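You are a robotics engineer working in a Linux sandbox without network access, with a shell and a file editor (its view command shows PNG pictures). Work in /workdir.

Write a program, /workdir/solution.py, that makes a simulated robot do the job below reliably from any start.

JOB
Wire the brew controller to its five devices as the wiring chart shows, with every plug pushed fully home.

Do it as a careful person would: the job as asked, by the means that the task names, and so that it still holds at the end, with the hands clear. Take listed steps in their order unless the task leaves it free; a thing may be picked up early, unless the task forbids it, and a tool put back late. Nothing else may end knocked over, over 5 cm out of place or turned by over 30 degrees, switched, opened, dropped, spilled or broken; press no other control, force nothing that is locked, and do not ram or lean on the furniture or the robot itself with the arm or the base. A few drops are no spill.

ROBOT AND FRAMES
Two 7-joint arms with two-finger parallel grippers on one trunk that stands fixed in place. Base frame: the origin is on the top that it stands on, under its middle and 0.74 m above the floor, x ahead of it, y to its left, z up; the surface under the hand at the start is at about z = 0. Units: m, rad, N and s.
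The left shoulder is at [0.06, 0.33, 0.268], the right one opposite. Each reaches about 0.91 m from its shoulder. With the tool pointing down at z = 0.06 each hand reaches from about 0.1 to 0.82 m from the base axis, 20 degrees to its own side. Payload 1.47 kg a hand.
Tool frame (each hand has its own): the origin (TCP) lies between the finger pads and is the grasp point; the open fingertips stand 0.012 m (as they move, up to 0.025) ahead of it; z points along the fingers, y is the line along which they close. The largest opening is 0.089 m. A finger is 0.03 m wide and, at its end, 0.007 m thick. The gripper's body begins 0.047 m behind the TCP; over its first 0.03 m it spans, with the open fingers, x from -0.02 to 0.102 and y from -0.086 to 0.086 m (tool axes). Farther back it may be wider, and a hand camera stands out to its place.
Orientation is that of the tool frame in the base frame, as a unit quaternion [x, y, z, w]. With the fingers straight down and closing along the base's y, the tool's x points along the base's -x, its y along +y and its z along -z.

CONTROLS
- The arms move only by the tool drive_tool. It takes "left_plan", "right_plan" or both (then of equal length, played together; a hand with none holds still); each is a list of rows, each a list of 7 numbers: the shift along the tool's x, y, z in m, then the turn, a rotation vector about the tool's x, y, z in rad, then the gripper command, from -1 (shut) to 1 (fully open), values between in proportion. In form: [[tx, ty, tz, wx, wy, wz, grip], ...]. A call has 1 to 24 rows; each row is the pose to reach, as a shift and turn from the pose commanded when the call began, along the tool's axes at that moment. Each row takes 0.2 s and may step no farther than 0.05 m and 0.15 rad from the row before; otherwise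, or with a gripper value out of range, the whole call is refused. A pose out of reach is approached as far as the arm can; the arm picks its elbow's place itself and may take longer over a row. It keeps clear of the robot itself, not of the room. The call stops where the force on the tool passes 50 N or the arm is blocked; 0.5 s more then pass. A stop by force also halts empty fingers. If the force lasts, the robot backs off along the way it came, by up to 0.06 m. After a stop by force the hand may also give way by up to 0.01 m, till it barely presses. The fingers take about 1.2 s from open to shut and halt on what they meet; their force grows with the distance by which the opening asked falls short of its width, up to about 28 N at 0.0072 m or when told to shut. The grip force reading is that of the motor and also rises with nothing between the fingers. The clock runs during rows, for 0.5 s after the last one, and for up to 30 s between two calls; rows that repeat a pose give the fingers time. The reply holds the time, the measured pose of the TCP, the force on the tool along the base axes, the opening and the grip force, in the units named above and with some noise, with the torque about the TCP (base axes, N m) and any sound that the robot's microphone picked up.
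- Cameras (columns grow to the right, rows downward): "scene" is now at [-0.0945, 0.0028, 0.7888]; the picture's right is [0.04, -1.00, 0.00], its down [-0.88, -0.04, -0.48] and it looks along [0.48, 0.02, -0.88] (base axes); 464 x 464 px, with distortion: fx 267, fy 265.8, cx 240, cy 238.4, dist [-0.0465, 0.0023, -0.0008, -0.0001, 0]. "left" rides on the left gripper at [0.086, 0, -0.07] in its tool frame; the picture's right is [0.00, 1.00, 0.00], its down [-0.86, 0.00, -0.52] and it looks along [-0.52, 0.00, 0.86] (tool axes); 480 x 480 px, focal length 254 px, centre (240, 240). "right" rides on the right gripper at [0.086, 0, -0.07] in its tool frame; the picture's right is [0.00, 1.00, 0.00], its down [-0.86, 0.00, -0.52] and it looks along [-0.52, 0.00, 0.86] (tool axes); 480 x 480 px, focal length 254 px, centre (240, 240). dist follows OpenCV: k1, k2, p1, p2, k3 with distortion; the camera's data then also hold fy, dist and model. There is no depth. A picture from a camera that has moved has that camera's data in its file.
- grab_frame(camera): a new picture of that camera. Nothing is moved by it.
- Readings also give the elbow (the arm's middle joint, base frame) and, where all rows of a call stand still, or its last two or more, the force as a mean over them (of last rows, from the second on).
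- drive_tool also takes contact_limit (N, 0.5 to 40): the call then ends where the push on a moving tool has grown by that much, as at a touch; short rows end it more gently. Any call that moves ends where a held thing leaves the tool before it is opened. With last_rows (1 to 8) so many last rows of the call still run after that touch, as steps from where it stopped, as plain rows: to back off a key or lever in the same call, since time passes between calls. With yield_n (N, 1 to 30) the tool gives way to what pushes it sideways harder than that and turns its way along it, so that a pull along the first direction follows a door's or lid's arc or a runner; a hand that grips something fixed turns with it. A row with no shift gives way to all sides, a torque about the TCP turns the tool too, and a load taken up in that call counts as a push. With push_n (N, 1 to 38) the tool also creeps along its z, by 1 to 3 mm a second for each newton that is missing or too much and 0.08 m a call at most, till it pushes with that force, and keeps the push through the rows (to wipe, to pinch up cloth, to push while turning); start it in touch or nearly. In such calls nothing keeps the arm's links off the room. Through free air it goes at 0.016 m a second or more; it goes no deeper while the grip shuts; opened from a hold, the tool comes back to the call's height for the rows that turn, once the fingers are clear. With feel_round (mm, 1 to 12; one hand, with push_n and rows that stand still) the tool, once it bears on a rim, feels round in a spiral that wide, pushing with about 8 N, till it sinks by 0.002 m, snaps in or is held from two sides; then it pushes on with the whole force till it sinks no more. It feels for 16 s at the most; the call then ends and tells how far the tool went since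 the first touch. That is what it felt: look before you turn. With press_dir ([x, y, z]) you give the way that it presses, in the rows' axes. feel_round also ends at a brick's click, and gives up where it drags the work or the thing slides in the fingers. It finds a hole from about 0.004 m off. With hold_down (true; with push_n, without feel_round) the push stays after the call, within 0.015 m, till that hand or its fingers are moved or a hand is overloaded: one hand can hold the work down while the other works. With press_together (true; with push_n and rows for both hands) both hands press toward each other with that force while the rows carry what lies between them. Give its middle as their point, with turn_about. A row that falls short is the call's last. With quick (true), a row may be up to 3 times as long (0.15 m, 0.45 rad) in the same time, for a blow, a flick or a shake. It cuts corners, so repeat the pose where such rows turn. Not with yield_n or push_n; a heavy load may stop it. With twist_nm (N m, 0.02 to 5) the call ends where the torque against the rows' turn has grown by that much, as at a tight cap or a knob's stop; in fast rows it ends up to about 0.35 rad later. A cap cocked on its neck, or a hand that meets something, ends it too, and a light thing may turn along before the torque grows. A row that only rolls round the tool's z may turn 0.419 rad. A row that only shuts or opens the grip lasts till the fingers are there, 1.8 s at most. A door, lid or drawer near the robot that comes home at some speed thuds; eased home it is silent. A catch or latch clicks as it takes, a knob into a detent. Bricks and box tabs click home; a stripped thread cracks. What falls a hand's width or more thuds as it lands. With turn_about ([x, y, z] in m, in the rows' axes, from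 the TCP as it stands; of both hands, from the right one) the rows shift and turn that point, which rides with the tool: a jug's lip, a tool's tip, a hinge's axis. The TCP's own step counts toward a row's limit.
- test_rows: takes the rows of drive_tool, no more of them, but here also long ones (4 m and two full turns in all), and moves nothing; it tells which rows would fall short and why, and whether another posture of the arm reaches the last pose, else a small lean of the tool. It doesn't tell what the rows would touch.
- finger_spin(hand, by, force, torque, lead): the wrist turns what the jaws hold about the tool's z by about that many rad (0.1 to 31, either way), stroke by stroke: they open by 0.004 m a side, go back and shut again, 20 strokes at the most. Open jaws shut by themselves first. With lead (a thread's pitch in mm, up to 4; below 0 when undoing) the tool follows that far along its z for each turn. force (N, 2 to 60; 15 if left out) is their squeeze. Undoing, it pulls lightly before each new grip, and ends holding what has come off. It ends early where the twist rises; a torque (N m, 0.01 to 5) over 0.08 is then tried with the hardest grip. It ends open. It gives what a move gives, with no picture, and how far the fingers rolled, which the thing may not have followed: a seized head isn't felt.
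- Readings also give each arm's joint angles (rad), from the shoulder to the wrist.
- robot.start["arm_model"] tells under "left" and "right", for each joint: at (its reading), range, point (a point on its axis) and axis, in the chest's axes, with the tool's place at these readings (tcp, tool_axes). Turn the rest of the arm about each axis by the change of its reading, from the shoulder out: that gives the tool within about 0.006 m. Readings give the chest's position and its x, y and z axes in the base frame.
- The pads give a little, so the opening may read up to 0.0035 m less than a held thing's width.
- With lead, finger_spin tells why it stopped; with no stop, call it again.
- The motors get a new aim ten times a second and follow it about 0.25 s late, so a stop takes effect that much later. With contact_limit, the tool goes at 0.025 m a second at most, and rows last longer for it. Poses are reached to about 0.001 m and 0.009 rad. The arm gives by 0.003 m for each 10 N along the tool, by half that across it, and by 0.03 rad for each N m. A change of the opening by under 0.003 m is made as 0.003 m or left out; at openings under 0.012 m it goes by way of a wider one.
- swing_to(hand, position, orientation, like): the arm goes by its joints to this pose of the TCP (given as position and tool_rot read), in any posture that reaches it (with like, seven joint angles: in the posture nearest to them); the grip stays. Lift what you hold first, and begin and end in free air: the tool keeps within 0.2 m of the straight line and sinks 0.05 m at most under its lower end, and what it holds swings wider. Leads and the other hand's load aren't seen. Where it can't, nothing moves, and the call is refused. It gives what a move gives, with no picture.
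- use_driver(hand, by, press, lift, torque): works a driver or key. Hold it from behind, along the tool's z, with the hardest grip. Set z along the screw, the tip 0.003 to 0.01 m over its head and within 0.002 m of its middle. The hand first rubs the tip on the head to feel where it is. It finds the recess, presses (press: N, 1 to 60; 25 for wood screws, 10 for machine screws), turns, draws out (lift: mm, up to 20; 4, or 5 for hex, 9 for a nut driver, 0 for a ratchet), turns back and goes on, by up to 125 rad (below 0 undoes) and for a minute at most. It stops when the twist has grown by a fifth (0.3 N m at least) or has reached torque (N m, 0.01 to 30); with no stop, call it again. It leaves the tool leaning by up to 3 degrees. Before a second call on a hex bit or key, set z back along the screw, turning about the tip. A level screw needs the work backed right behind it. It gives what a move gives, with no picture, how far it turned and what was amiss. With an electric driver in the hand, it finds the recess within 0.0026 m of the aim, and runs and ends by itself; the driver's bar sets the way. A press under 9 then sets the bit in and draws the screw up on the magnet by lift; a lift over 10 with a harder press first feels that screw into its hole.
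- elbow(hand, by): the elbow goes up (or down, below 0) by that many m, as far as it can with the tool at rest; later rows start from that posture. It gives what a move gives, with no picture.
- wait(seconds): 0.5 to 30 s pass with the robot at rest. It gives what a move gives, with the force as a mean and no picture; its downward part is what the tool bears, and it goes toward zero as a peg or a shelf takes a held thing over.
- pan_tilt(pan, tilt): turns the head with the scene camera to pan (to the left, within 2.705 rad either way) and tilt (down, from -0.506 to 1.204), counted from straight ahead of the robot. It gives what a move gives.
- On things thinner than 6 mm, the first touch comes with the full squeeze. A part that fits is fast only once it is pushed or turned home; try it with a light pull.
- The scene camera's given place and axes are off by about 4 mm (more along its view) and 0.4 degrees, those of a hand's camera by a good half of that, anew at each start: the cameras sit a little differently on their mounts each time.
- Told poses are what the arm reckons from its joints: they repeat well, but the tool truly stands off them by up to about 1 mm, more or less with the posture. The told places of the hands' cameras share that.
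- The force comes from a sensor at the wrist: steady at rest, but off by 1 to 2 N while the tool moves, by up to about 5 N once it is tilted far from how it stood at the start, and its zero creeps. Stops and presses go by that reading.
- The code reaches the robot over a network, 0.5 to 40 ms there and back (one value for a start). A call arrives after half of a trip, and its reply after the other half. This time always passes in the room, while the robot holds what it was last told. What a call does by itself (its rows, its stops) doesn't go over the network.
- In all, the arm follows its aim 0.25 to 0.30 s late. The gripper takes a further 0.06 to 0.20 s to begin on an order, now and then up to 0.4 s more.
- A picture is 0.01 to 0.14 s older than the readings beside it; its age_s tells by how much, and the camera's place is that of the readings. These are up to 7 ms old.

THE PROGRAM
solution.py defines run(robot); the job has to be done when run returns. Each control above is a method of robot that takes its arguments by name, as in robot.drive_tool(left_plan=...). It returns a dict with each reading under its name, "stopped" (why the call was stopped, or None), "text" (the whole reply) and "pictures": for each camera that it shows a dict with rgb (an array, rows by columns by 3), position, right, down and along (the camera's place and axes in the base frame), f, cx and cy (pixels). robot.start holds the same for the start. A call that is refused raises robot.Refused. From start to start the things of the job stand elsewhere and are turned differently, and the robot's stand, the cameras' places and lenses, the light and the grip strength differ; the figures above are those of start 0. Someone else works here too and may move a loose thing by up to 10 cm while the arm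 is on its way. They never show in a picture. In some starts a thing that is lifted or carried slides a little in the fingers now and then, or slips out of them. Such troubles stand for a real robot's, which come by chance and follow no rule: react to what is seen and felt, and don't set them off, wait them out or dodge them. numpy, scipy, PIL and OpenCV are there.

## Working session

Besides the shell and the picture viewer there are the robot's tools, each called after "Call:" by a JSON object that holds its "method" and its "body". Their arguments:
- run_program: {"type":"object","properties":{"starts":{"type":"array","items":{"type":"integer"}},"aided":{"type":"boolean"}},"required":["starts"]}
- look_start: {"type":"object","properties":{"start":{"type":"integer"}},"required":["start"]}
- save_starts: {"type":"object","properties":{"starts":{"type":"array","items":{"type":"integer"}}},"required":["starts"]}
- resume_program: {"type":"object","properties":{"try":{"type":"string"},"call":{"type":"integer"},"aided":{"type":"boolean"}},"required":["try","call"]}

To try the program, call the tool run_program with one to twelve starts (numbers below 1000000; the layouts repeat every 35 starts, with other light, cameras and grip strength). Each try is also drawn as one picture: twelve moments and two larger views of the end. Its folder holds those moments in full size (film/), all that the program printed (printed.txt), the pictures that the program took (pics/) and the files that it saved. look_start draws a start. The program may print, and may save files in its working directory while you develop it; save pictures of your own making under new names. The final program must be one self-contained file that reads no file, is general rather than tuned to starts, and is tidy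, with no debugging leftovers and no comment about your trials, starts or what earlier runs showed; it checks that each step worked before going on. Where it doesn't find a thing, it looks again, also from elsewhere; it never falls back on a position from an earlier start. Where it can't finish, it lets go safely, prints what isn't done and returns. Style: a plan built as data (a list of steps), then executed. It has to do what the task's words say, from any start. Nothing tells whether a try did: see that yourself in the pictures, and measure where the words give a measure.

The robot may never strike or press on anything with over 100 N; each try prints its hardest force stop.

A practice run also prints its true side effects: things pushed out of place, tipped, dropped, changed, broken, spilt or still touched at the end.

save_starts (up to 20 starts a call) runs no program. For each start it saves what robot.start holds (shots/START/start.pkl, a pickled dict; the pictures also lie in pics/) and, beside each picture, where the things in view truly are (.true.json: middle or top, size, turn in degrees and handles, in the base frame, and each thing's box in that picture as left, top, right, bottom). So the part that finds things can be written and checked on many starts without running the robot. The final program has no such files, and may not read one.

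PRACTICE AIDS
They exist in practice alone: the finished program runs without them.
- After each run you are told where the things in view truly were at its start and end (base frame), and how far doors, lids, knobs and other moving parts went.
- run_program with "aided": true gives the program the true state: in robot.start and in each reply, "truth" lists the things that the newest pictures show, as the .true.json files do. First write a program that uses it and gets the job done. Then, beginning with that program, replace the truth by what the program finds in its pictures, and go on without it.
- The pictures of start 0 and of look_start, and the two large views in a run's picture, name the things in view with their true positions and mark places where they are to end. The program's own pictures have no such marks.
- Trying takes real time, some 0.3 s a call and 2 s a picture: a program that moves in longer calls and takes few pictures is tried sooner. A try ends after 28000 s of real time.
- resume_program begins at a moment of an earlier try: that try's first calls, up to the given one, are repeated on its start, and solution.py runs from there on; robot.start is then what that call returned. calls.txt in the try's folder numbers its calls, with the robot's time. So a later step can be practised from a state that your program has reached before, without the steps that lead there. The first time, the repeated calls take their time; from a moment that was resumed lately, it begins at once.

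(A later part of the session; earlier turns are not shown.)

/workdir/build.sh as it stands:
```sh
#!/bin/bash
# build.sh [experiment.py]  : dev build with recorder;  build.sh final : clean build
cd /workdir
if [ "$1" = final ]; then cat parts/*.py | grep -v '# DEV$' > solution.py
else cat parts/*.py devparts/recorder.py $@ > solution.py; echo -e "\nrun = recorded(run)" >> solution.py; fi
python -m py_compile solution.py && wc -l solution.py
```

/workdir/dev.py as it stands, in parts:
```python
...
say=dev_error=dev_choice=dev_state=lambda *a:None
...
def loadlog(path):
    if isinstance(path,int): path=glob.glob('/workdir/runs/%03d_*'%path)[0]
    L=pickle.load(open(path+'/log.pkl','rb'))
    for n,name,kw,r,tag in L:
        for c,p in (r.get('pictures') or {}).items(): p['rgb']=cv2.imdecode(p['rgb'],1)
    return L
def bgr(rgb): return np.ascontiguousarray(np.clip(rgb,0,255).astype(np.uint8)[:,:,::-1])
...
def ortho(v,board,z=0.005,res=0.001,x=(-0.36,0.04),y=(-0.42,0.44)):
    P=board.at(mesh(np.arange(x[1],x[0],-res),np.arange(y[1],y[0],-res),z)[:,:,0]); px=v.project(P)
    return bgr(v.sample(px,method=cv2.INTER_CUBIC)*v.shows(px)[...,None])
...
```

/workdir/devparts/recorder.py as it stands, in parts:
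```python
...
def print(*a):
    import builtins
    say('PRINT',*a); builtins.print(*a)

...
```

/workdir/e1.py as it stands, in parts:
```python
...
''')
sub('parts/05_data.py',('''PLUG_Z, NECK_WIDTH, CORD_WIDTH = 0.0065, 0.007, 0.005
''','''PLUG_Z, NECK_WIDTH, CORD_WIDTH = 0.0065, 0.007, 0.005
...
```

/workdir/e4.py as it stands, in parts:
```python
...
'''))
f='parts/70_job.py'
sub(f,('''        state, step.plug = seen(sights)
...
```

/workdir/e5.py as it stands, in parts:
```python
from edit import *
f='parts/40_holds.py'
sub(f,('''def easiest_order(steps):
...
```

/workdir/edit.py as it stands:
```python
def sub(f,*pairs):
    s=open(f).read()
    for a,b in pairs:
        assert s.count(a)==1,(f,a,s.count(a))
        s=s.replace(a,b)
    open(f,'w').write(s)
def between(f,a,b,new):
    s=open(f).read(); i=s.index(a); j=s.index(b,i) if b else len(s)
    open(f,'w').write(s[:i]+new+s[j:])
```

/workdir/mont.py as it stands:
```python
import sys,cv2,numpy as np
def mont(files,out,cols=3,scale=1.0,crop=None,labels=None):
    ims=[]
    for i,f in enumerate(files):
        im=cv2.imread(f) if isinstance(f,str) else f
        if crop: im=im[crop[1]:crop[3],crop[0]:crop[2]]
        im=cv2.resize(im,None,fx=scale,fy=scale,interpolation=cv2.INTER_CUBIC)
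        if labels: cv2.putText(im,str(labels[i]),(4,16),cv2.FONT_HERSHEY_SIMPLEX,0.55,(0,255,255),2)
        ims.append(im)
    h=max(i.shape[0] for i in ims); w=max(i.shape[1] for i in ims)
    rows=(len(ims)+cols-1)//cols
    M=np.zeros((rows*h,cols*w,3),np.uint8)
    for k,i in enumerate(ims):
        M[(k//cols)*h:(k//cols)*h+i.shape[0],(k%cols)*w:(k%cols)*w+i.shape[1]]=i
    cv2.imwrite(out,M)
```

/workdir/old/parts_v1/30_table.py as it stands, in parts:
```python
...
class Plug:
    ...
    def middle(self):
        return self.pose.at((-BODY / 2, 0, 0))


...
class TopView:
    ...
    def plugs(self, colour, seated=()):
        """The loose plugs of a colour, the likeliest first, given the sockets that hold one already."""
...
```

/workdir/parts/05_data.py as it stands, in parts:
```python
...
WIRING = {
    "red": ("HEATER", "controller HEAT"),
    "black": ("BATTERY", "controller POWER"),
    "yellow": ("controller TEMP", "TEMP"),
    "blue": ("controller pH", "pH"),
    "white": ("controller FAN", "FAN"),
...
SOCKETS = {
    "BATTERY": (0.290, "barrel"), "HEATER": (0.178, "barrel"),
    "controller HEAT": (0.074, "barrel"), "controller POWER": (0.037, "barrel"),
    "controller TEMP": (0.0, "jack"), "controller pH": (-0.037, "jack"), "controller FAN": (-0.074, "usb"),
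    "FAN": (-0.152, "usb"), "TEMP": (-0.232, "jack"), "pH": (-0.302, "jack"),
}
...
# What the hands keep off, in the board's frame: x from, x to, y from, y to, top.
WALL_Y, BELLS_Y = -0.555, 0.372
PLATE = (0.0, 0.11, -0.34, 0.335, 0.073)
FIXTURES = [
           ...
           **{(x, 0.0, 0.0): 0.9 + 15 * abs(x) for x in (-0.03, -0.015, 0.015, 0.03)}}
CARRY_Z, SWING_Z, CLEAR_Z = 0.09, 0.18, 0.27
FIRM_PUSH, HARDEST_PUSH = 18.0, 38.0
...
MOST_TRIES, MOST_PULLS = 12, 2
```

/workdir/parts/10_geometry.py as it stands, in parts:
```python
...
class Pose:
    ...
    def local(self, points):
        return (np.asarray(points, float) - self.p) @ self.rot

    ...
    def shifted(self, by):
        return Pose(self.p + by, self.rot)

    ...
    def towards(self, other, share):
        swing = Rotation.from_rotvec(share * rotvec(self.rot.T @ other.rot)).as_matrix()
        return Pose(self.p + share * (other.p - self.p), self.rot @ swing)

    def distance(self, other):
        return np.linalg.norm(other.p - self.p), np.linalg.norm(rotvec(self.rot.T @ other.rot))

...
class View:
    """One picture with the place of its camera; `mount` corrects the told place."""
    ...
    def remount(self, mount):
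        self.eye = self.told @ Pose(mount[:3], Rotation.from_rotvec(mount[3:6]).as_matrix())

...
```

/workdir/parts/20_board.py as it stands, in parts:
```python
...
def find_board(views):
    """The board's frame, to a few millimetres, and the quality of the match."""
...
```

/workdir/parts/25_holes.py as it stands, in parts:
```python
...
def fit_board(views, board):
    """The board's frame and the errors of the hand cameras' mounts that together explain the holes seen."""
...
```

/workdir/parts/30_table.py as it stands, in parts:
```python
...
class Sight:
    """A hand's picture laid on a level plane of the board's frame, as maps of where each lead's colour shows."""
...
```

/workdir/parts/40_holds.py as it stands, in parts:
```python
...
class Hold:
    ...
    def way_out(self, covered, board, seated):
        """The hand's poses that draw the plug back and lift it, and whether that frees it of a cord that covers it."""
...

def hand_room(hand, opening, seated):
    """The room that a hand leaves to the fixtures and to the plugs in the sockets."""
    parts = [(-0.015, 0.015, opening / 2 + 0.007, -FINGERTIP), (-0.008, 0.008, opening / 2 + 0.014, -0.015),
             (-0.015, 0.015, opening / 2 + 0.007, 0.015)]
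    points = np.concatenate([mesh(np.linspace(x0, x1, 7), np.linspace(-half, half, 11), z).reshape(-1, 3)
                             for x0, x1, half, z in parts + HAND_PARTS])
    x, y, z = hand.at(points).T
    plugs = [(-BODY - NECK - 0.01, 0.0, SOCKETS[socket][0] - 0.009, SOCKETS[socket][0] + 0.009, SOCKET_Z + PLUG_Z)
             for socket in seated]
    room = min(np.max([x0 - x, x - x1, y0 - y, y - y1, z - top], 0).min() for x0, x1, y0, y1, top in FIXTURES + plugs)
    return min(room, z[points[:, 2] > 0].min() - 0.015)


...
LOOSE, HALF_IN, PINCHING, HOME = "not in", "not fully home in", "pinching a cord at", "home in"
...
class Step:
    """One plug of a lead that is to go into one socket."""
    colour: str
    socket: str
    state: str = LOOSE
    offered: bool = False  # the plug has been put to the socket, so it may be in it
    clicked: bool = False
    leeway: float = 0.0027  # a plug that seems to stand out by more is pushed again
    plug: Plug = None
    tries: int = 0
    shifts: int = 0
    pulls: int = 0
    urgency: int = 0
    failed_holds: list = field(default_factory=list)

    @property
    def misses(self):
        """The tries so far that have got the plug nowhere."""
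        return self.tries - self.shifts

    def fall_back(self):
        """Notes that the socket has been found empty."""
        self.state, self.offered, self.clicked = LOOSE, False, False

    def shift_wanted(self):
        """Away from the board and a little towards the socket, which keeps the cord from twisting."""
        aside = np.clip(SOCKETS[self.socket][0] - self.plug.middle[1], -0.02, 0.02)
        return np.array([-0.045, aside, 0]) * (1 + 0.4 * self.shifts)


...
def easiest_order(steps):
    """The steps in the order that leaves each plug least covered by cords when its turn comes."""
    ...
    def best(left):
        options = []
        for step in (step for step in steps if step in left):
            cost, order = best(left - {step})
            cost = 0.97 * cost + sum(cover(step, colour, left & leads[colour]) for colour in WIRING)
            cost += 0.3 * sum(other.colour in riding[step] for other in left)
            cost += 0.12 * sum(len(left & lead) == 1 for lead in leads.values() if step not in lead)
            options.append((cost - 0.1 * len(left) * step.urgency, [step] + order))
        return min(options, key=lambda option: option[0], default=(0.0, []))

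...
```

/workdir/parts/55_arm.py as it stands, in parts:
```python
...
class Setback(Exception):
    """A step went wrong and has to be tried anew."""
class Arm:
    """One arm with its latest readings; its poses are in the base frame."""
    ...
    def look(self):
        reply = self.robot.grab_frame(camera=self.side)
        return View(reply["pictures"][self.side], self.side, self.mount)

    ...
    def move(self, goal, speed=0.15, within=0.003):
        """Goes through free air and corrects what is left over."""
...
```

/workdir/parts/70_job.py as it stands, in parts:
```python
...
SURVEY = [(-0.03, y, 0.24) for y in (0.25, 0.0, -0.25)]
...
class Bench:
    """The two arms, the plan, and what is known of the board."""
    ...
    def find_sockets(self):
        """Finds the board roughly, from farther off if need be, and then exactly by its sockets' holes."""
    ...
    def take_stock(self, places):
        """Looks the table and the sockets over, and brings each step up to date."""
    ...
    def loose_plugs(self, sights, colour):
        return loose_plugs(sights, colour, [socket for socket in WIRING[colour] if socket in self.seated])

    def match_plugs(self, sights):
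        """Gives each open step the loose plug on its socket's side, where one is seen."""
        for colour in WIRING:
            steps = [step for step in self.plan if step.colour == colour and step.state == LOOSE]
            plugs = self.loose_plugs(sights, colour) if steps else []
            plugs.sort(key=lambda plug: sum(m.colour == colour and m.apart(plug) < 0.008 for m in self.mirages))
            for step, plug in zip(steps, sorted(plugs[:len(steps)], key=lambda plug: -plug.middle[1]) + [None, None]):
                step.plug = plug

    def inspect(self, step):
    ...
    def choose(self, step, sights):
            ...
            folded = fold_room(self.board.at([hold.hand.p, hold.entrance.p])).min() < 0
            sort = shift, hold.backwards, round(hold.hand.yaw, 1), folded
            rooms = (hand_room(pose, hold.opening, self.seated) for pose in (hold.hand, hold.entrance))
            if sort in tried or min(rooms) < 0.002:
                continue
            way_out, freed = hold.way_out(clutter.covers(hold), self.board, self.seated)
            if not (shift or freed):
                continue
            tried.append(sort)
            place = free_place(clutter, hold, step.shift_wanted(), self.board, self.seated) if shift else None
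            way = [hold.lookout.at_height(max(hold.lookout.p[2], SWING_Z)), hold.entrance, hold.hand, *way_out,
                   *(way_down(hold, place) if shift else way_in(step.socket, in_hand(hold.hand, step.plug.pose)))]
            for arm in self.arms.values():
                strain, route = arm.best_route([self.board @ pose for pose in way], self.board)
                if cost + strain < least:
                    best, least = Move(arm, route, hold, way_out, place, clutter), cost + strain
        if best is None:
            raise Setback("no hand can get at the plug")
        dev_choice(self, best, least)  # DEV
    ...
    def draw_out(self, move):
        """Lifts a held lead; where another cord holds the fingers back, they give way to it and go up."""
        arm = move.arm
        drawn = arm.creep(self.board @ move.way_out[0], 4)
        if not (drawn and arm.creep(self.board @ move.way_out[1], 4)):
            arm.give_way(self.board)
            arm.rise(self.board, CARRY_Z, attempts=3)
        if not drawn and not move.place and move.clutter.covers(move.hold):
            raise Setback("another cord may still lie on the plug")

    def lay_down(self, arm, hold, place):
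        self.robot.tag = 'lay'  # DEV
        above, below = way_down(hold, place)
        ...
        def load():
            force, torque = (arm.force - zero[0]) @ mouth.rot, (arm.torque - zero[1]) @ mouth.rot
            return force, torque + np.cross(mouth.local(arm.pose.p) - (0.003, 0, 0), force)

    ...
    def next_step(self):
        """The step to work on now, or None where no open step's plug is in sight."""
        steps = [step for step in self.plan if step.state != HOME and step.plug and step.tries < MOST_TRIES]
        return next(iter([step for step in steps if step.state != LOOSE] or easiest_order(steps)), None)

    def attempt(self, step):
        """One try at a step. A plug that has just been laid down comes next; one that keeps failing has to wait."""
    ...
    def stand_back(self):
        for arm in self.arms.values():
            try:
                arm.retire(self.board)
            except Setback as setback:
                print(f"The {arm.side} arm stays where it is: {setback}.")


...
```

View /workdir/tmp/a.png

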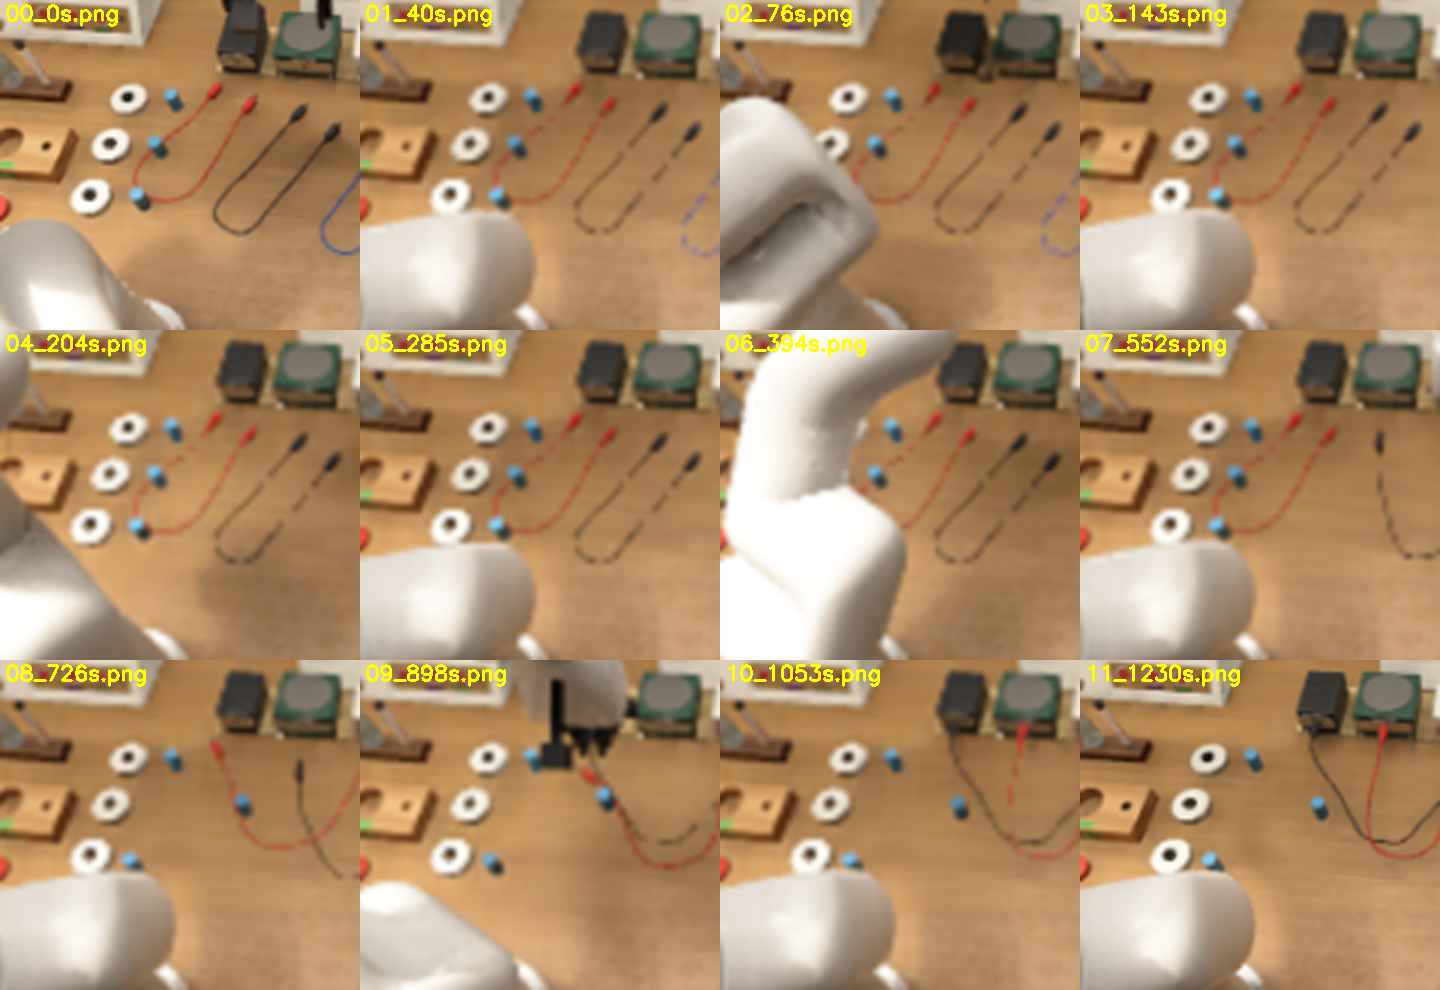

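View /workdir/tmp/b.png

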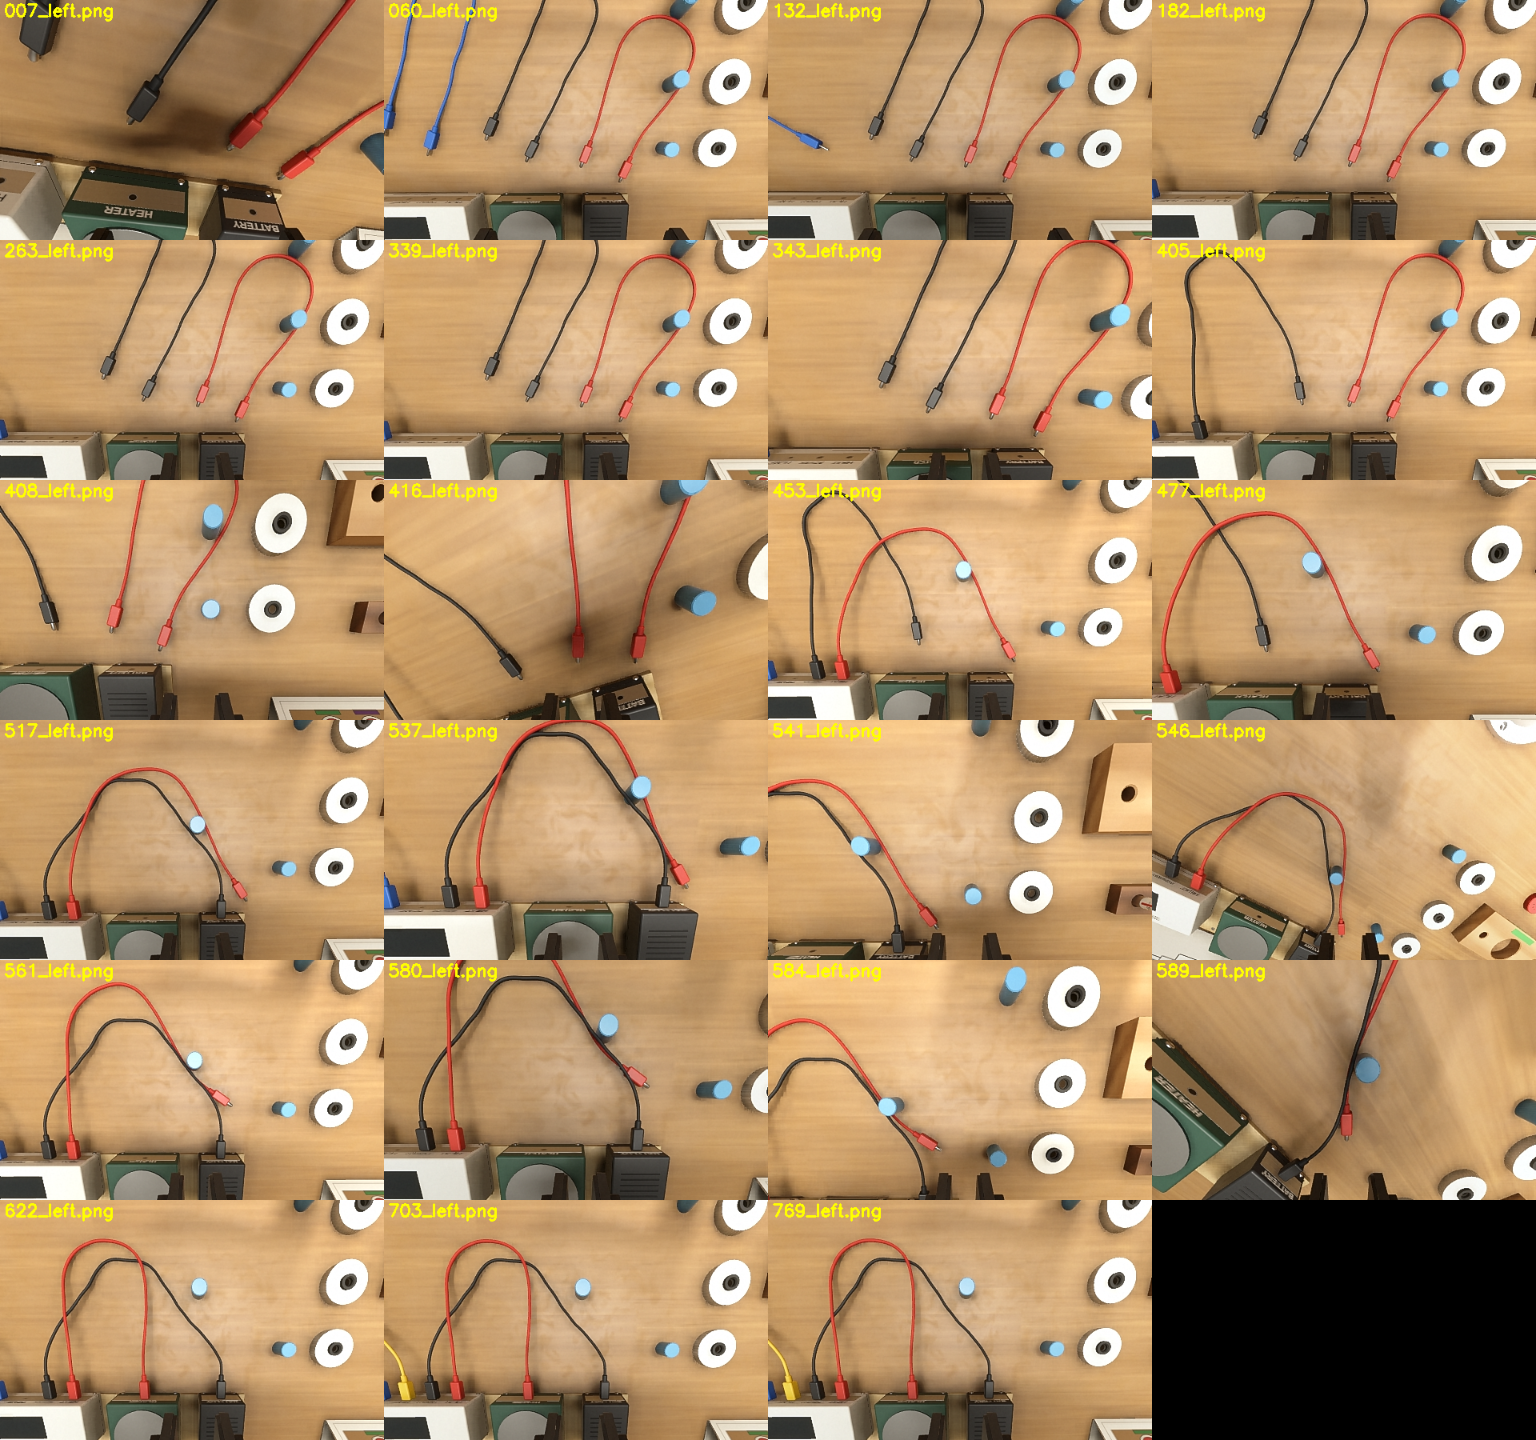

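```bash
cd /workdir && cat dev.py; cat runs/031_start29/pics/060_left.json; ls runs | tr '\n' ' '; ls shots | tr '\n' ' '
```

```text
import glob,pickle,json,time,sys
say=dev_error=dev_choice=dev_state=lambda *a:None
exec(''.join(open(f).read() for f in sorted(glob.glob('/workdir/parts/*.py'))))
from mont import mont
def start(i): return pickle.load(open(f'/workdir/shots/{i}/start.pkl','rb'))
def truth(i):
    return json.load(open(f'/workdir/shots/{i}/pics/000_scene.true.json'))['things']
def loadlog(path):
    if isinstance(path,int): path=glob.glob('/workdir/runs/%03d_*'%path)[0]
    L=pickle.load(open(path+'/log.pkl','rb'))
    for n,name,kw,r,tag in L:
        for c,p in (r.get('pictures') or {}).items(): p['rgb']=cv2.imdecode(p['rgb'],1)
    return L
def bgr(rgb): return np.ascontiguousarray(np.clip(rgb,0,255).astype(np.uint8)[:,:,::-1])
np.set_printoptions(precision=4,suppress=True,linewidth=160)
def views_of(L,tagstart):
    out=[]
    for n,name,kw,r,tag in L:
        if 'left_position' in r: last=r
        if name=='grab_frame' and tag.startswith(tagstart):
            c=kw['camera']
            tool=Pose(np.array(last[c+'_position']),Rotation.from_quat(last[c+'_tool_rot']).as_matrix()@DOWN) if c!='scene' else None
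            v=View(r['pictures'][c],c); v.hand=tool; v.tag=tag; v.n=n; v.reply=r; v.last=last; out.append(v)
    return out
def board0(L): return find_board([View(p) for p in L[0][3]['pictures'].values()])[0]
def ortho(v,board,z=0.005,res=0.001,x=(-0.36,0.04),y=(-0.42,0.44)):
    P=board.at(mesh(np.arange(x[1],x[0],-res),np.arange(y[1],y[0],-res),z)[:,:,0]); px=v.project(P)
    return bgr(v.sample(px,method=cv2.INTER_CUBIC)*v.shows(px)[...,None])
def up(v): return bgr(v.rgb)[::-1,::-1].copy()
COL={'red':(0,0,255),'black':(60,60,60),'yellow':(0,220,255),'blue':(255,80,0),'white':(255,255,255)}
def draw_top(T,plugs=(),s=1.0):
    im=np.zeros((*T.SIZE,3),np.float32); im[T.seen]=(90,140,120)
    for c,m in T.shares.items(): im=im*(1-m[...,None])+m[...,None]*np.array(COL[c])
    im=cv2.resize(im.astype(np.uint8)[::-1,::-1].copy(),None,fx=s,fy=s)
    def px(P): c=(np.asarray(P)[...,:2]-T.CORNER)/T.CELL; return np.round((np.stack([T.SIZE[1]-0.5-c[...,1],T.SIZE[0]-0.5-c[...,0]],-1)*s-0.5)*16).astype(np.int32)
    for p in plugs:
        k=kind_of(p.colour); w=k.width/2
        cv2.polylines(im,[px(p.pose.at([(0,w,0),(-BODY,w,0),(-BODY,-w,0),(0,-w,0),(0,0,0),(k.tip,0,0),(0,0,0)]))],True,(255,0,255),1,cv2.LINE_AA,4)
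        if len(p.cord): cv2.polylines(im,[px(p.cord)],False,(255,0,255),1,cv2.LINE_AA,4)
        cv2.putText(im,'%.2f'%p.score,tuple((px(p.pose.p)//16+(8,0)).tolist()),0,0.4,(0,0,0),1)
    return im
def true_pose(t,board):
    kind=kind_of(t['name'].split()[0])
    return board.inverse()@placed(*t['centre'],np.radians(t['yaw']+90))@placed(t['size'][2]/2-kind.tip,0,0)
{"position": [0.4189, 0.2504, 0.3298], "right": [0.002, 1.0, 0.0027], "down": [0.9576, -0.0027, 0.2883], "along": [0.2883, 0.002, -0.9576], "f": 253.5, "cx": 240.0, "cy": 240.0, "age_s": 0.05}002_start12 003_start12 004_start12 005_start12 006_start12 007_start12 008_start12 009_start8 010_start0 010_start1 010_start2 010_start3 010_start4 010_start9 011_start0 012_start2 013_start0 014_start0 015_start1 015_start2 015_start4 015_start8 016_start4 016_start8 017_start0 017_start1 017_start2 017_start3 018_start0 019_start5 019_start6 020_start0 020_start10 020_start5 020_start6 020_start7 020_start9 021_start0 022_start0 023_start0 023_start11 023_start12 023_start13 023_start14 023_start15 023_start16 023_start17 023_start18 023_start19 024_start17 025_start0 025_start1 025_start12 025_start13 025_start17 025_start2 025_start3 025_start4 025_start8 026_start13 026_start17 026_start4 026_start40 026_start41 026_start42 026_start44 026_start45 026_start46 026_start8 027_start20 027_start21 027_start22 027_start23 027_start24 027_start25 028_start38 028_start50 028_start59 028_start80 029_start80 030_start71 030_start72 030_start75 030_start76 030_start77 030_start79 030_start80 030_start82 030_start84 030_start86 031_start26 031_start27 031_start28 031_start29 031_start30 031_start31 031_start32 031_start33 031_start34 0 1 10 11 12 13 14 15 16 17 18 19 2 3 4 5 6 7 8 9 
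```

```bash
cd /workdir && cat >> dev.py <<'E'
def file_view(p):
    j=json.load(open(p[:-4]+'.json')); j['rgb']=cv2.imread(p)[:,:,::-1]
    v=View(j,p.split('_')[-1][:-4]); v.n=int(p.split('/')[-1].split('_')[0]); return v
def run_views(d):
    return [file_view(p) for p in sorted(glob.glob(d+'/pics/*.png'),key=lambda p:int(p.split('/')[-1].split('_')[0]))]
def run_board(V):
    b=find_board([v for v in V if v.n==0])[0]; close=[v for v in V if v.n>0 and v.side!='scene'][:6]
    b,m,h=fit_board(close,b)
    for v in V:
        if v.side in m: v.remount(m[v.side])
    return b
E
cat > t81.py <<'E'
from dev import *
import os
from multiprocessing import Pool
D=[d for d in sorted(glob.glob('runs/0*')) if int(d[5:8])>=23 and int(d[5:8]) not in (24,29)]
def one(d):
    try:
        V=run_views(d); b=run_board(V)
    except Exception as e: return d,None,None
    S=[v for v in V if v.side=='left' and np.linalg.norm(b.local(v.eye.p)-(-0.095,0.25,0.33))<0.02]
    return d,b,(S[0],S[-1]) if S else None
R=Pool(8).map(one,D)
pickle.dump([(d,b.p,b.rot,[(v.rgb.astype(np.uint8),v.eye.p,v.eye.rot,v.focal) for v in S]) for d,b,S in R if S],open('tmp/bells.pkl','wb'))
seen={};t=[]
for d,b,S in R:
    if not S: print('none',d); continue
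    seen[int(d.split('start')[1])%35]=(d,b,S)
for k in sorted(seen):
    d,b,S=seen[k]
    im=np.hstack([ortho(v,b,z=0.003,res=0.002,x=(-0.32,0.02),y=(0.17,0.47)) for v in S]); cv2.putText(im,'%d %s'%(k,d[5:]),(3,12),0,0.45,(0,0,0),1); t.append(im)
print(sorted(seen))
while len(t)%5: t.append(0*t[0])
cv2.imwrite('tmp/a.png',np.vstack([np.hstack(t[k:k+5]) for k in range(0,len(t),5)]))
E
nproc; time python t81.py
```

```text
2
[0, 1, 2, 3, 4, 5, 6, 7, 8, 9, 10, 11, 12, 13, 14, 15, 16, 17, 18, 19, 20, 21, 22, 23, 24, 25, 26, 27, 28, 29, 30, 31, 32, 33, 34]
real	1m6.851s
user	1m56.365s
sys	0m14.579s
```

View /workdir/tmp/a.png

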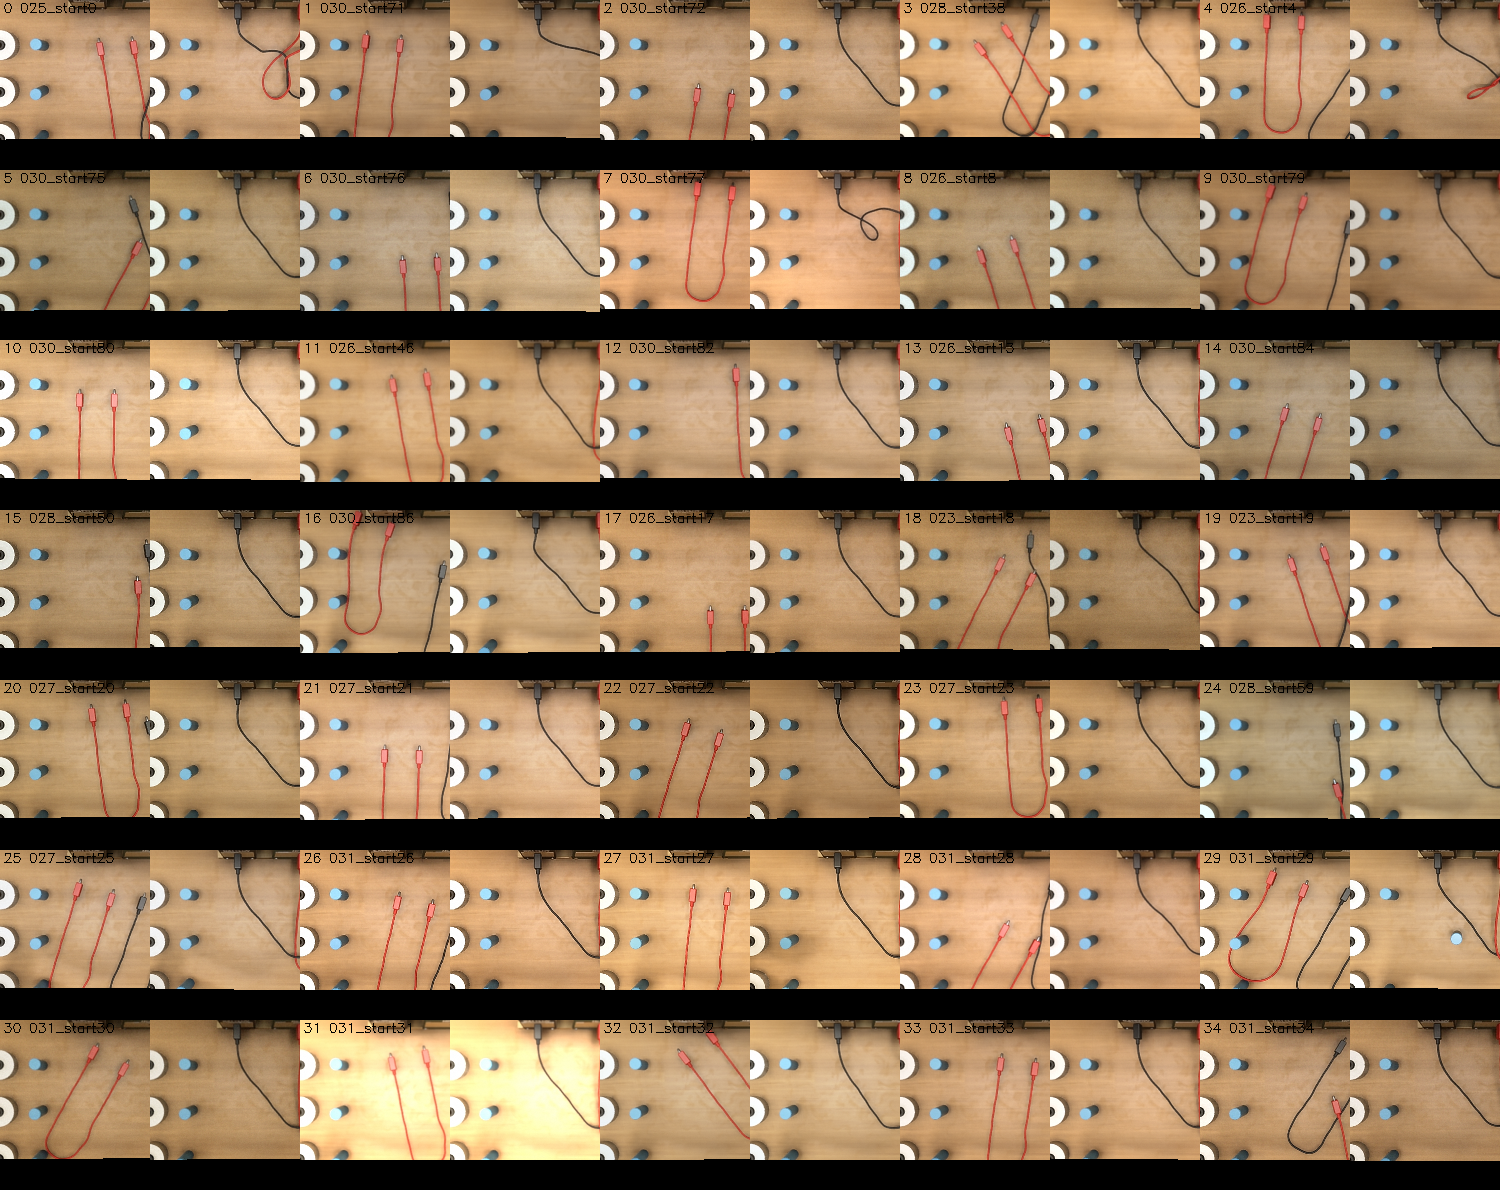

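```bash
cd /workdir && cat > t82.py <<'E'
from dev import *
R=pickle.load(open('tmp/bells.pkl','rb'))
def mk(t):
    rgb,p,rot,f=t
    v=View(dict(rgb=rgb,position=p,right=rot[:,0],down=rot[:,1],along=rot[:,2],f=f[0],cx=240,cy=240),'left'); return v
for d,p,rot,S in R:
    b=Pose(p,rot); s=Sight(mk(S[0]),b); out=[]
    for c in ('red','black'):
        for pl in loose_plugs([s],c,[])[:2]:
            if len(pl.cord) and pl.cord[:,1].max()>0.35:
                k=pl.cord[:,1].argmax(); out.append('%s@%.3f n%d max %s k%d'%(c,pl.middle[1],len(pl.cord),np.round(pl.cord[k],3),k))
    if out: print(d[5:],*out,sep=' | ')
V=run_views('runs/031_start29'); b=run_board(V)
for v in V:
    if v.side=='left' and v.n in (60,132,182,263,339,343,405,408,416):
        s=Sight(v,b); out=[]
        for pl in loose_plugs([s],'red',[])[:2]:
            k=pl.cord[:,1].argmax(); out.append('@%s yaw %.2f n%d max %s k%d'%(np.round(pl.middle[:2],3),pl.pose.yaw,len(pl.cord),np.round(pl.cord[k],3),k))
        print(v.n,*out,sep=' | ')
E
time python t82.py
```

```text
023_start16 | red@0.288 n62 max [-0.199  0.377] k61 | red@0.352 n62 max [-0.195  0.377] k43
023_start18 | red@0.270 n41 max [-0.254  0.354] k40
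025_start1 | red@0.338 n43 max [-0.255  0.361] k42
026_start44 | red@0.265 n62 max [-0.219  0.378] k61 | red@0.330 n62 max [-0.211  0.379] k42
027_start22 | red@0.298 n40 max [-0.251  0.352] k39
027_start25 | red@0.314 n45 max [-0.253  0.371] k44
030_start71 | red@0.338 n41 max [-0.248  0.361] k40
030_start79 | red@0.265 n62 max [-0.219  0.377] k61 | red@0.329 n62 max [-0.215  0.378] k43
030_start86 | red@0.290 n62 max [-0.199  0.378] k61 | red@0.355 n62 max [-0.193  0.379] k43
031_start29 | red@0.263 n62 max [-0.215  0.405] k61 | red@0.327 n62 max [-0.195  0.411] k39
031_start30 | red@0.284 n62 max [-0.22   0.377] k43 | red@0.224 n62 max [-0.223  0.377] k61
60 | @[-0.06   0.263] yaw -0.37 n62 max [-0.215  0.405] k61 | @[-0.036  0.327] yaw -0.37 n62 max [-0.195  0.411] k39
132 | @[-0.06   0.263] yaw -0.37 n62 max [-0.215  0.404] k61 | @[-0.036  0.327] yaw -0.36 n62 max [-0.196  0.411] k39
182 | @[-0.06   0.263] yaw -0.37 n62 max [-0.215  0.404] k61 | @[-0.035  0.327] yaw -0.36 n62 max [-0.195  0.41 ] k39
263 | @[-0.06   0.263] yaw -0.37 n62 max [-0.216  0.404] k61 | @[-0.036  0.327] yaw -0.36 n62 max [-0.195  0.411] k39
339 | @[-0.06   0.263] yaw -0.37 n62 max [-0.215  0.404] k61 | @[-0.036  0.326] yaw -0.37 n62 max [-0.195  0.41 ] k39
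343 | @[-0.06   0.263] yaw -0.37 n62 max [-0.213  0.405] k61 | @[-0.036  0.327] yaw -0.38 n62 max [-0.196  0.41 ] k39
405 | @[-0.06   0.263] yaw -0.37 n62 max [-0.215  0.404] k61 | @[-0.036  0.327] yaw -0.37 n62 max [-0.196  0.41 ] k39
408 | @[-0.035  0.327] yaw -0.37 n42 max [-0.202  0.412] k41 | @[-0.061  0.264] yaw -0.36 n31 max [-0.2    0.309] k30
416 | @[-0.062  0.264] yaw -0.37 n29 max [-0.194  0.305] k28 | @[-0.036  0.327] yaw -0.38 n27 max [-0.148  0.393] k26
real	0m16.424s
user	0m16.160s
sys	0m0.741s
```

```bash
cd /workdir && cp -r parts old/parts_v6 && python - <<'E'
from edit import *
sub('parts/05_data.py',('''WALL_Y, BELLS_Y = -0.555, 0.372
''','''WALL_Y, BELLS_Y, BELL_WIDTH = -0.555, 0.372, 0.02
'''),
('CARRY_Z, SWING_Z, CLEAR_Z = 0.09, 0.18, 0.27','CARRY_Z, SWING_Z, CLEAR_Z, HOIST_Z = 0.09, 0.18, 0.27, 0.3'))
sub('parts/40_holds.py',('''def hand_room(hand, opening, seated):
''','''def hook_of(plugs):
    """The point of a lead's cord that lies farthest behind the row of bells, or None where it passes before them."""
    points = [(x, y) for plug in plugs for x, y in plug.cord if y > BELLS_Y + BELL_WIDTH and x > -0.25]
    return max(points, key=lambda point: point[1], default=None)


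def way_over(hand, hook):
    """The hand's poses that peel a hooked cord off the table and carry it across the bells."""
    top = Pose(np.array([max(hook[0], -0.12), hook[1] + 0.01, HOIST_Z]), hand.rot)
    return [top, top.shifted((0, -0.2, 0))]


def hand_room(hand, opening, seated):
'''),
('''    plug: Plug = None
    tries''','''    plug: Plug = None
    hook: tuple = None  # where the cord runs behind a bell, which it would drag along
    tries'''),
('''        aside = np.clip(SOCKETS[self.socket][0] - self.plug.middle[1], -0.02, 0.02)
''','''        aside = -0.1 if self.hook else np.clip(SOCKETS[self.socket][0] - self.plug.middle[1], -0.02, 0.02)
'''))
sub('parts/70_job.py',('''            for step, plug in zip(steps, sorted(plugs[:len(steps)], key=lambda plug: -plug.middle[1]) + [None, None]):
                step.plug = plug
''','''            plugs = sorted(plugs[:len(steps)], key=lambda plug: -plug.middle[1])
            for step, plug, hook in zip(steps, plugs + [None, None], [hook_of(plugs), None]):
                step.plug, step.hook = plug, hook
'''),
('''            tried.append(sort)
''','''            tried.append(sort)
            way_out += way_over(hold.hand, step.hook) if step.hook else []
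'''),
('''            raise Setback("another cord may still lie on the plug")
''','''            raise Setback("another cord may still lie on the plug")
        if not all(arm.creep(self.board @ pose) for pose in move.way_out[2:]):
            raise Setback("the cord doesn't come up from behind the bells")
'''),
('''        steps = [step for step in self.plan if step.state != HOME and step.plug and step.tries < MOST_TRIES]
''','''        steps = [step for step in self.plan if step.state != HOME and step.plug and step.tries < MOST_TRIES]
'''))
sub('parts/40_holds.py',('''            cost += 0.3 * sum(other.colour in riding[step] for other in left)
''','''            cost += 0.3 * sum(other.colour in riding[step] for other in left)
            cost += 50 * any(other.hook for other in left & leads[step.colour] - {step})
'''))
E
cat > e90.py <<'E'

def run(robot):
    plan = [Step(colour, socket) for colour, sockets in WIRING.items() for socket in sockets]
    bench = Bench(robot, plan)
    bench.find_sockets()
    bench.take_stock(SURVEY)
    say([(s.socket, s.hook) for s in plan])
    say([s.socket for s in easiest_order([s for s in plan if s.plug])])
    step = next(s for s in plan if s.hook)
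    creep = Arm.creep
    def watched(self, goal, limit=5.0):
        n = 1 + int(self.pose.distance(goal)[0] / 0.07); here = self.pose
        for k in range(1, n + 1):
            r = creep(self, here.towards(goal, k / n), limit)
            t = robot.tag; robot.tag = 'watch'; self.look(); robot.grab_frame(camera='scene'); robot.tag = t
            say('at', robot.n, bench.board.local(self.pose.p), self.force)
        return r
    Arm.creep = watched
    bench.attempt(step)
    bench.take_stock(SURVEY)
    say([(s.socket, s.hook) for s in plan])
    say([s.socket for s in easiest_order([s for s in plan if s.plug and s.state == LOOSE])])
    bench.stand_back()
E
./build.sh e90.py; cat pics.py
```

```text
1689 solution.py
from dev import *
# pics.py run tagprefix lo hi [cols scale crop]
L=loadlog(sys.argv[1]); V=[v for t in sys.argv[2].split(',') for v in views_of(L,t) if int(sys.argv[3])<=v.n<=int(sys.argv[4])]; V.sort(key=lambda v:v.n)
cols=int(sys.argv[5]) if len(sys.argv)>5 else 4; sc=float(sys.argv[6]) if len(sys.argv)>6 else 1
crop=eval(sys.argv[7]) if len(sys.argv)>7 else None
mont([up(v) for v in V],'tmp/a.png',cols,sc,crop,[f'{v.n} {v.tag}' for v in V])
```

Call:
{"method": "run_program", "body": {"starts": [29], "aided": false}}

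```text
start 29: the program ran to its end; ended at 213 s after 154 calls; force stops 0; side effects: none; picture: runs/032_start29/film.png
truly, at the start (base frame, m): red lead middle [0.351, 0.347, 0.003]; red plug middle [0.478, 0.327, 0.007], turned -111.0 degrees; red plug middle [0.454, 0.264, 0.007], turned -111.0 degrees; black lead middle [0.317, 0.213, 0.003]; black plug middle [0.446, 0.18, 0.007], turned -119.0 degrees; black plug middle [0.412, 0.121, 0.007], turned -119.0 degrees; blue lead middle [0.301, 0.054, 0.003]; blue plug middle [0.433, 0.026, 0.007], turned -117.0 degrees; blue plug middle [0.403, -0.035, 0.007], turned -117.0 degrees; white lead middle [0.353, -0.151, 0.003]; white plug middle [0.482, -0.12, 0.007], turned -90.0 degrees; white plug middle [0.48, -0.188, 0.007], turned -91.0 degrees; yellow lead middle [0.324, -0.241, 0.003]; yellow plug middle [0.461, -0.24, 0.007], turned -106.0 degrees; yellow plug middle [0.44, -0.305, 0.007], turned -106.0 degrees; wiring chart middle [0.727, -0.001, 0.133], turned -89.0 degrees
truly, at the end (base frame, m): red lead middle [0.355, 0.224, 0.038]; red plug middle [0.502, 0.178, 0.042], turned -90.0 degrees; red plug middle [0.443, 0.245, 0.007], turned -141.0 degrees; black lead middle [0.317, 0.213, 0.003]; black plug middle [0.446, 0.18, 0.007], turned -119.0 degrees; black plug middle [0.412, 0.121, 0.007], turned -119.0 degrees; blue lead middle [0.301, 0.054, 0.003]; blue plug middle [0.433, 0.026, 0.007], turned -117.0 degrees; blue plug middle [0.403, -0.035, 0.007], turned -117.0 degrees; white lead middle [0.353, -0.151, 0.003]; white plug middle [0.482, -0.12, 0.007], turned -90.0 degrees; white plug middle [0.48, -0.188, 0.007], turned -91.0 degrees; yellow lead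 middle [0.324, -0.241, 0.003]; yellow plug middle [0.461, -0.24, 0.007], turned -106.0 degrees; yellow plug middle [0.44, -0.305, 0.007], turned -106.0 degrees; airlock bell middle [0.353, 0.382, 0.019], turned -90.0 degrees
```

```bash
cd /workdir && cat runs/032_start29/dev.txt | cut -c1-250; python - <<'E'
from dev import *
L=loadlog('runs/032_start29'); t=[]
for n,name,kw,r,tag in L:
    if name=='grab_frame' and tag=='watch' and kw['camera']=='left':
        c=bgr(r['pictures']['left']['rgb'])[:300][::-1,::-1].copy(); cv2.putText(c,str(n),(5,20),0,0.7,(0,255,255),2); t.append(c)
while len(t)%4: t.append(0*t[0])
cv2.imwrite('tmp/a.png',cv2.resize(np.vstack([np.hstack(t[k:k+4]) for k in range(0,len(t),4)]),None,fx=0.8,fy=0.8))
E
```

```text
board 0.735 [0.5142, -0.0001, 0.0001] 0.0002 15
[('HEATER', ((-0.19524754074247053), (0.4103367932467086))), ('controller HEAT', None), ('BATTERY', None), ('controller POWER', None), ('controller TEMP', None), ('TEMP', None), ('controller pH', None), ('pH', None), ('controller FAN', None), ('FAN',
['pH', 'controller pH', 'controller FAN', 'FAN', 'HEATER', 'controller POWER', 'controller HEAT', 'BATTERY', 'controller TEMP', 'TEMP']
== 48 red HEATER [-0.024, 0.3221] -0.37  unseen []
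  choose 54 left cost 1.07 mess 0.00 grip -0.020     to None
  choose 61 left cost 0.84 mess 0.00 grip -0.020     to None
  gap 0.0127 [-0.0, 0.0007, -0.0002]
at 68 [-0.0703, 0.3401, 0.0292] [0.5, -0.2, -0.4]
at 71 [-0.07, 0.3399, 0.0915] [0.0, -0.1, -0.3]
at 74 [-0.0824, 0.3607, 0.1431] [0.0, -0.3, -0.3]
at 77 [-0.0951, 0.3806, 0.1955] [0.3, 0.2, -0.3]
at 80 [-0.1071, 0.4, 0.2476] [0.4, -0.2, -0.3]
at 83 [-0.1197, 0.4208, 0.3001] [0.3, -0.4, -0.4]
at 86 [-0.1199, 0.3539, 0.3003] [0.2, -0.4, -0.3]
at 89 [-0.12, 0.2874, 0.2998] [0.1, -0.3, -0.1]
at 92 [-0.1197, 0.2193, 0.3003] [0.1, -0.6, -0.5]
at 95 [-0.1036, 0.21, 0.2484] [0.0, -0.5, -0.4]
at 98 [-0.0878, 0.1982, 0.1972] [0.0, -0.3, -0.3]
at 101 [-0.0711, 0.1888, 0.1441] [0.0, -0.2, -0.2]
at 104 [-0.0548, 0.1779, 0.0932] [0.2, -0.3, -0.1]
at 107 [-0.04, 0.1778, 0.0633] [-0.1, -0.1, -0.1]
   touch [4.2, 0.2, 0.2] [-0.1, -0.1, 0.1] [2.9, 0.1, -1.0] 
   pushed [10.8, 0.1, 0.0] [-0.2, 0.4, 0.1] [-19.9, 0.6, 6.0] ['heard: snap']
SEATED 127 ['HEATER']
[('HEATER', ((-0.19524754074247053), (0.4103367932467086))), ('controller HEAT', None), ('BATTERY', None), ('controller POWER', None), ('controller TEMP', None), ('TEMP', None), ('controller pH', None), ('pH', None), ('controller FAN', None), ('FAN',
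['pH', 'controller pH', 'controller POWER', 'controller HEAT', 'BATTERY', 'controller FAN', 'FAN', 'controller TEMP', 'TEMP']
```

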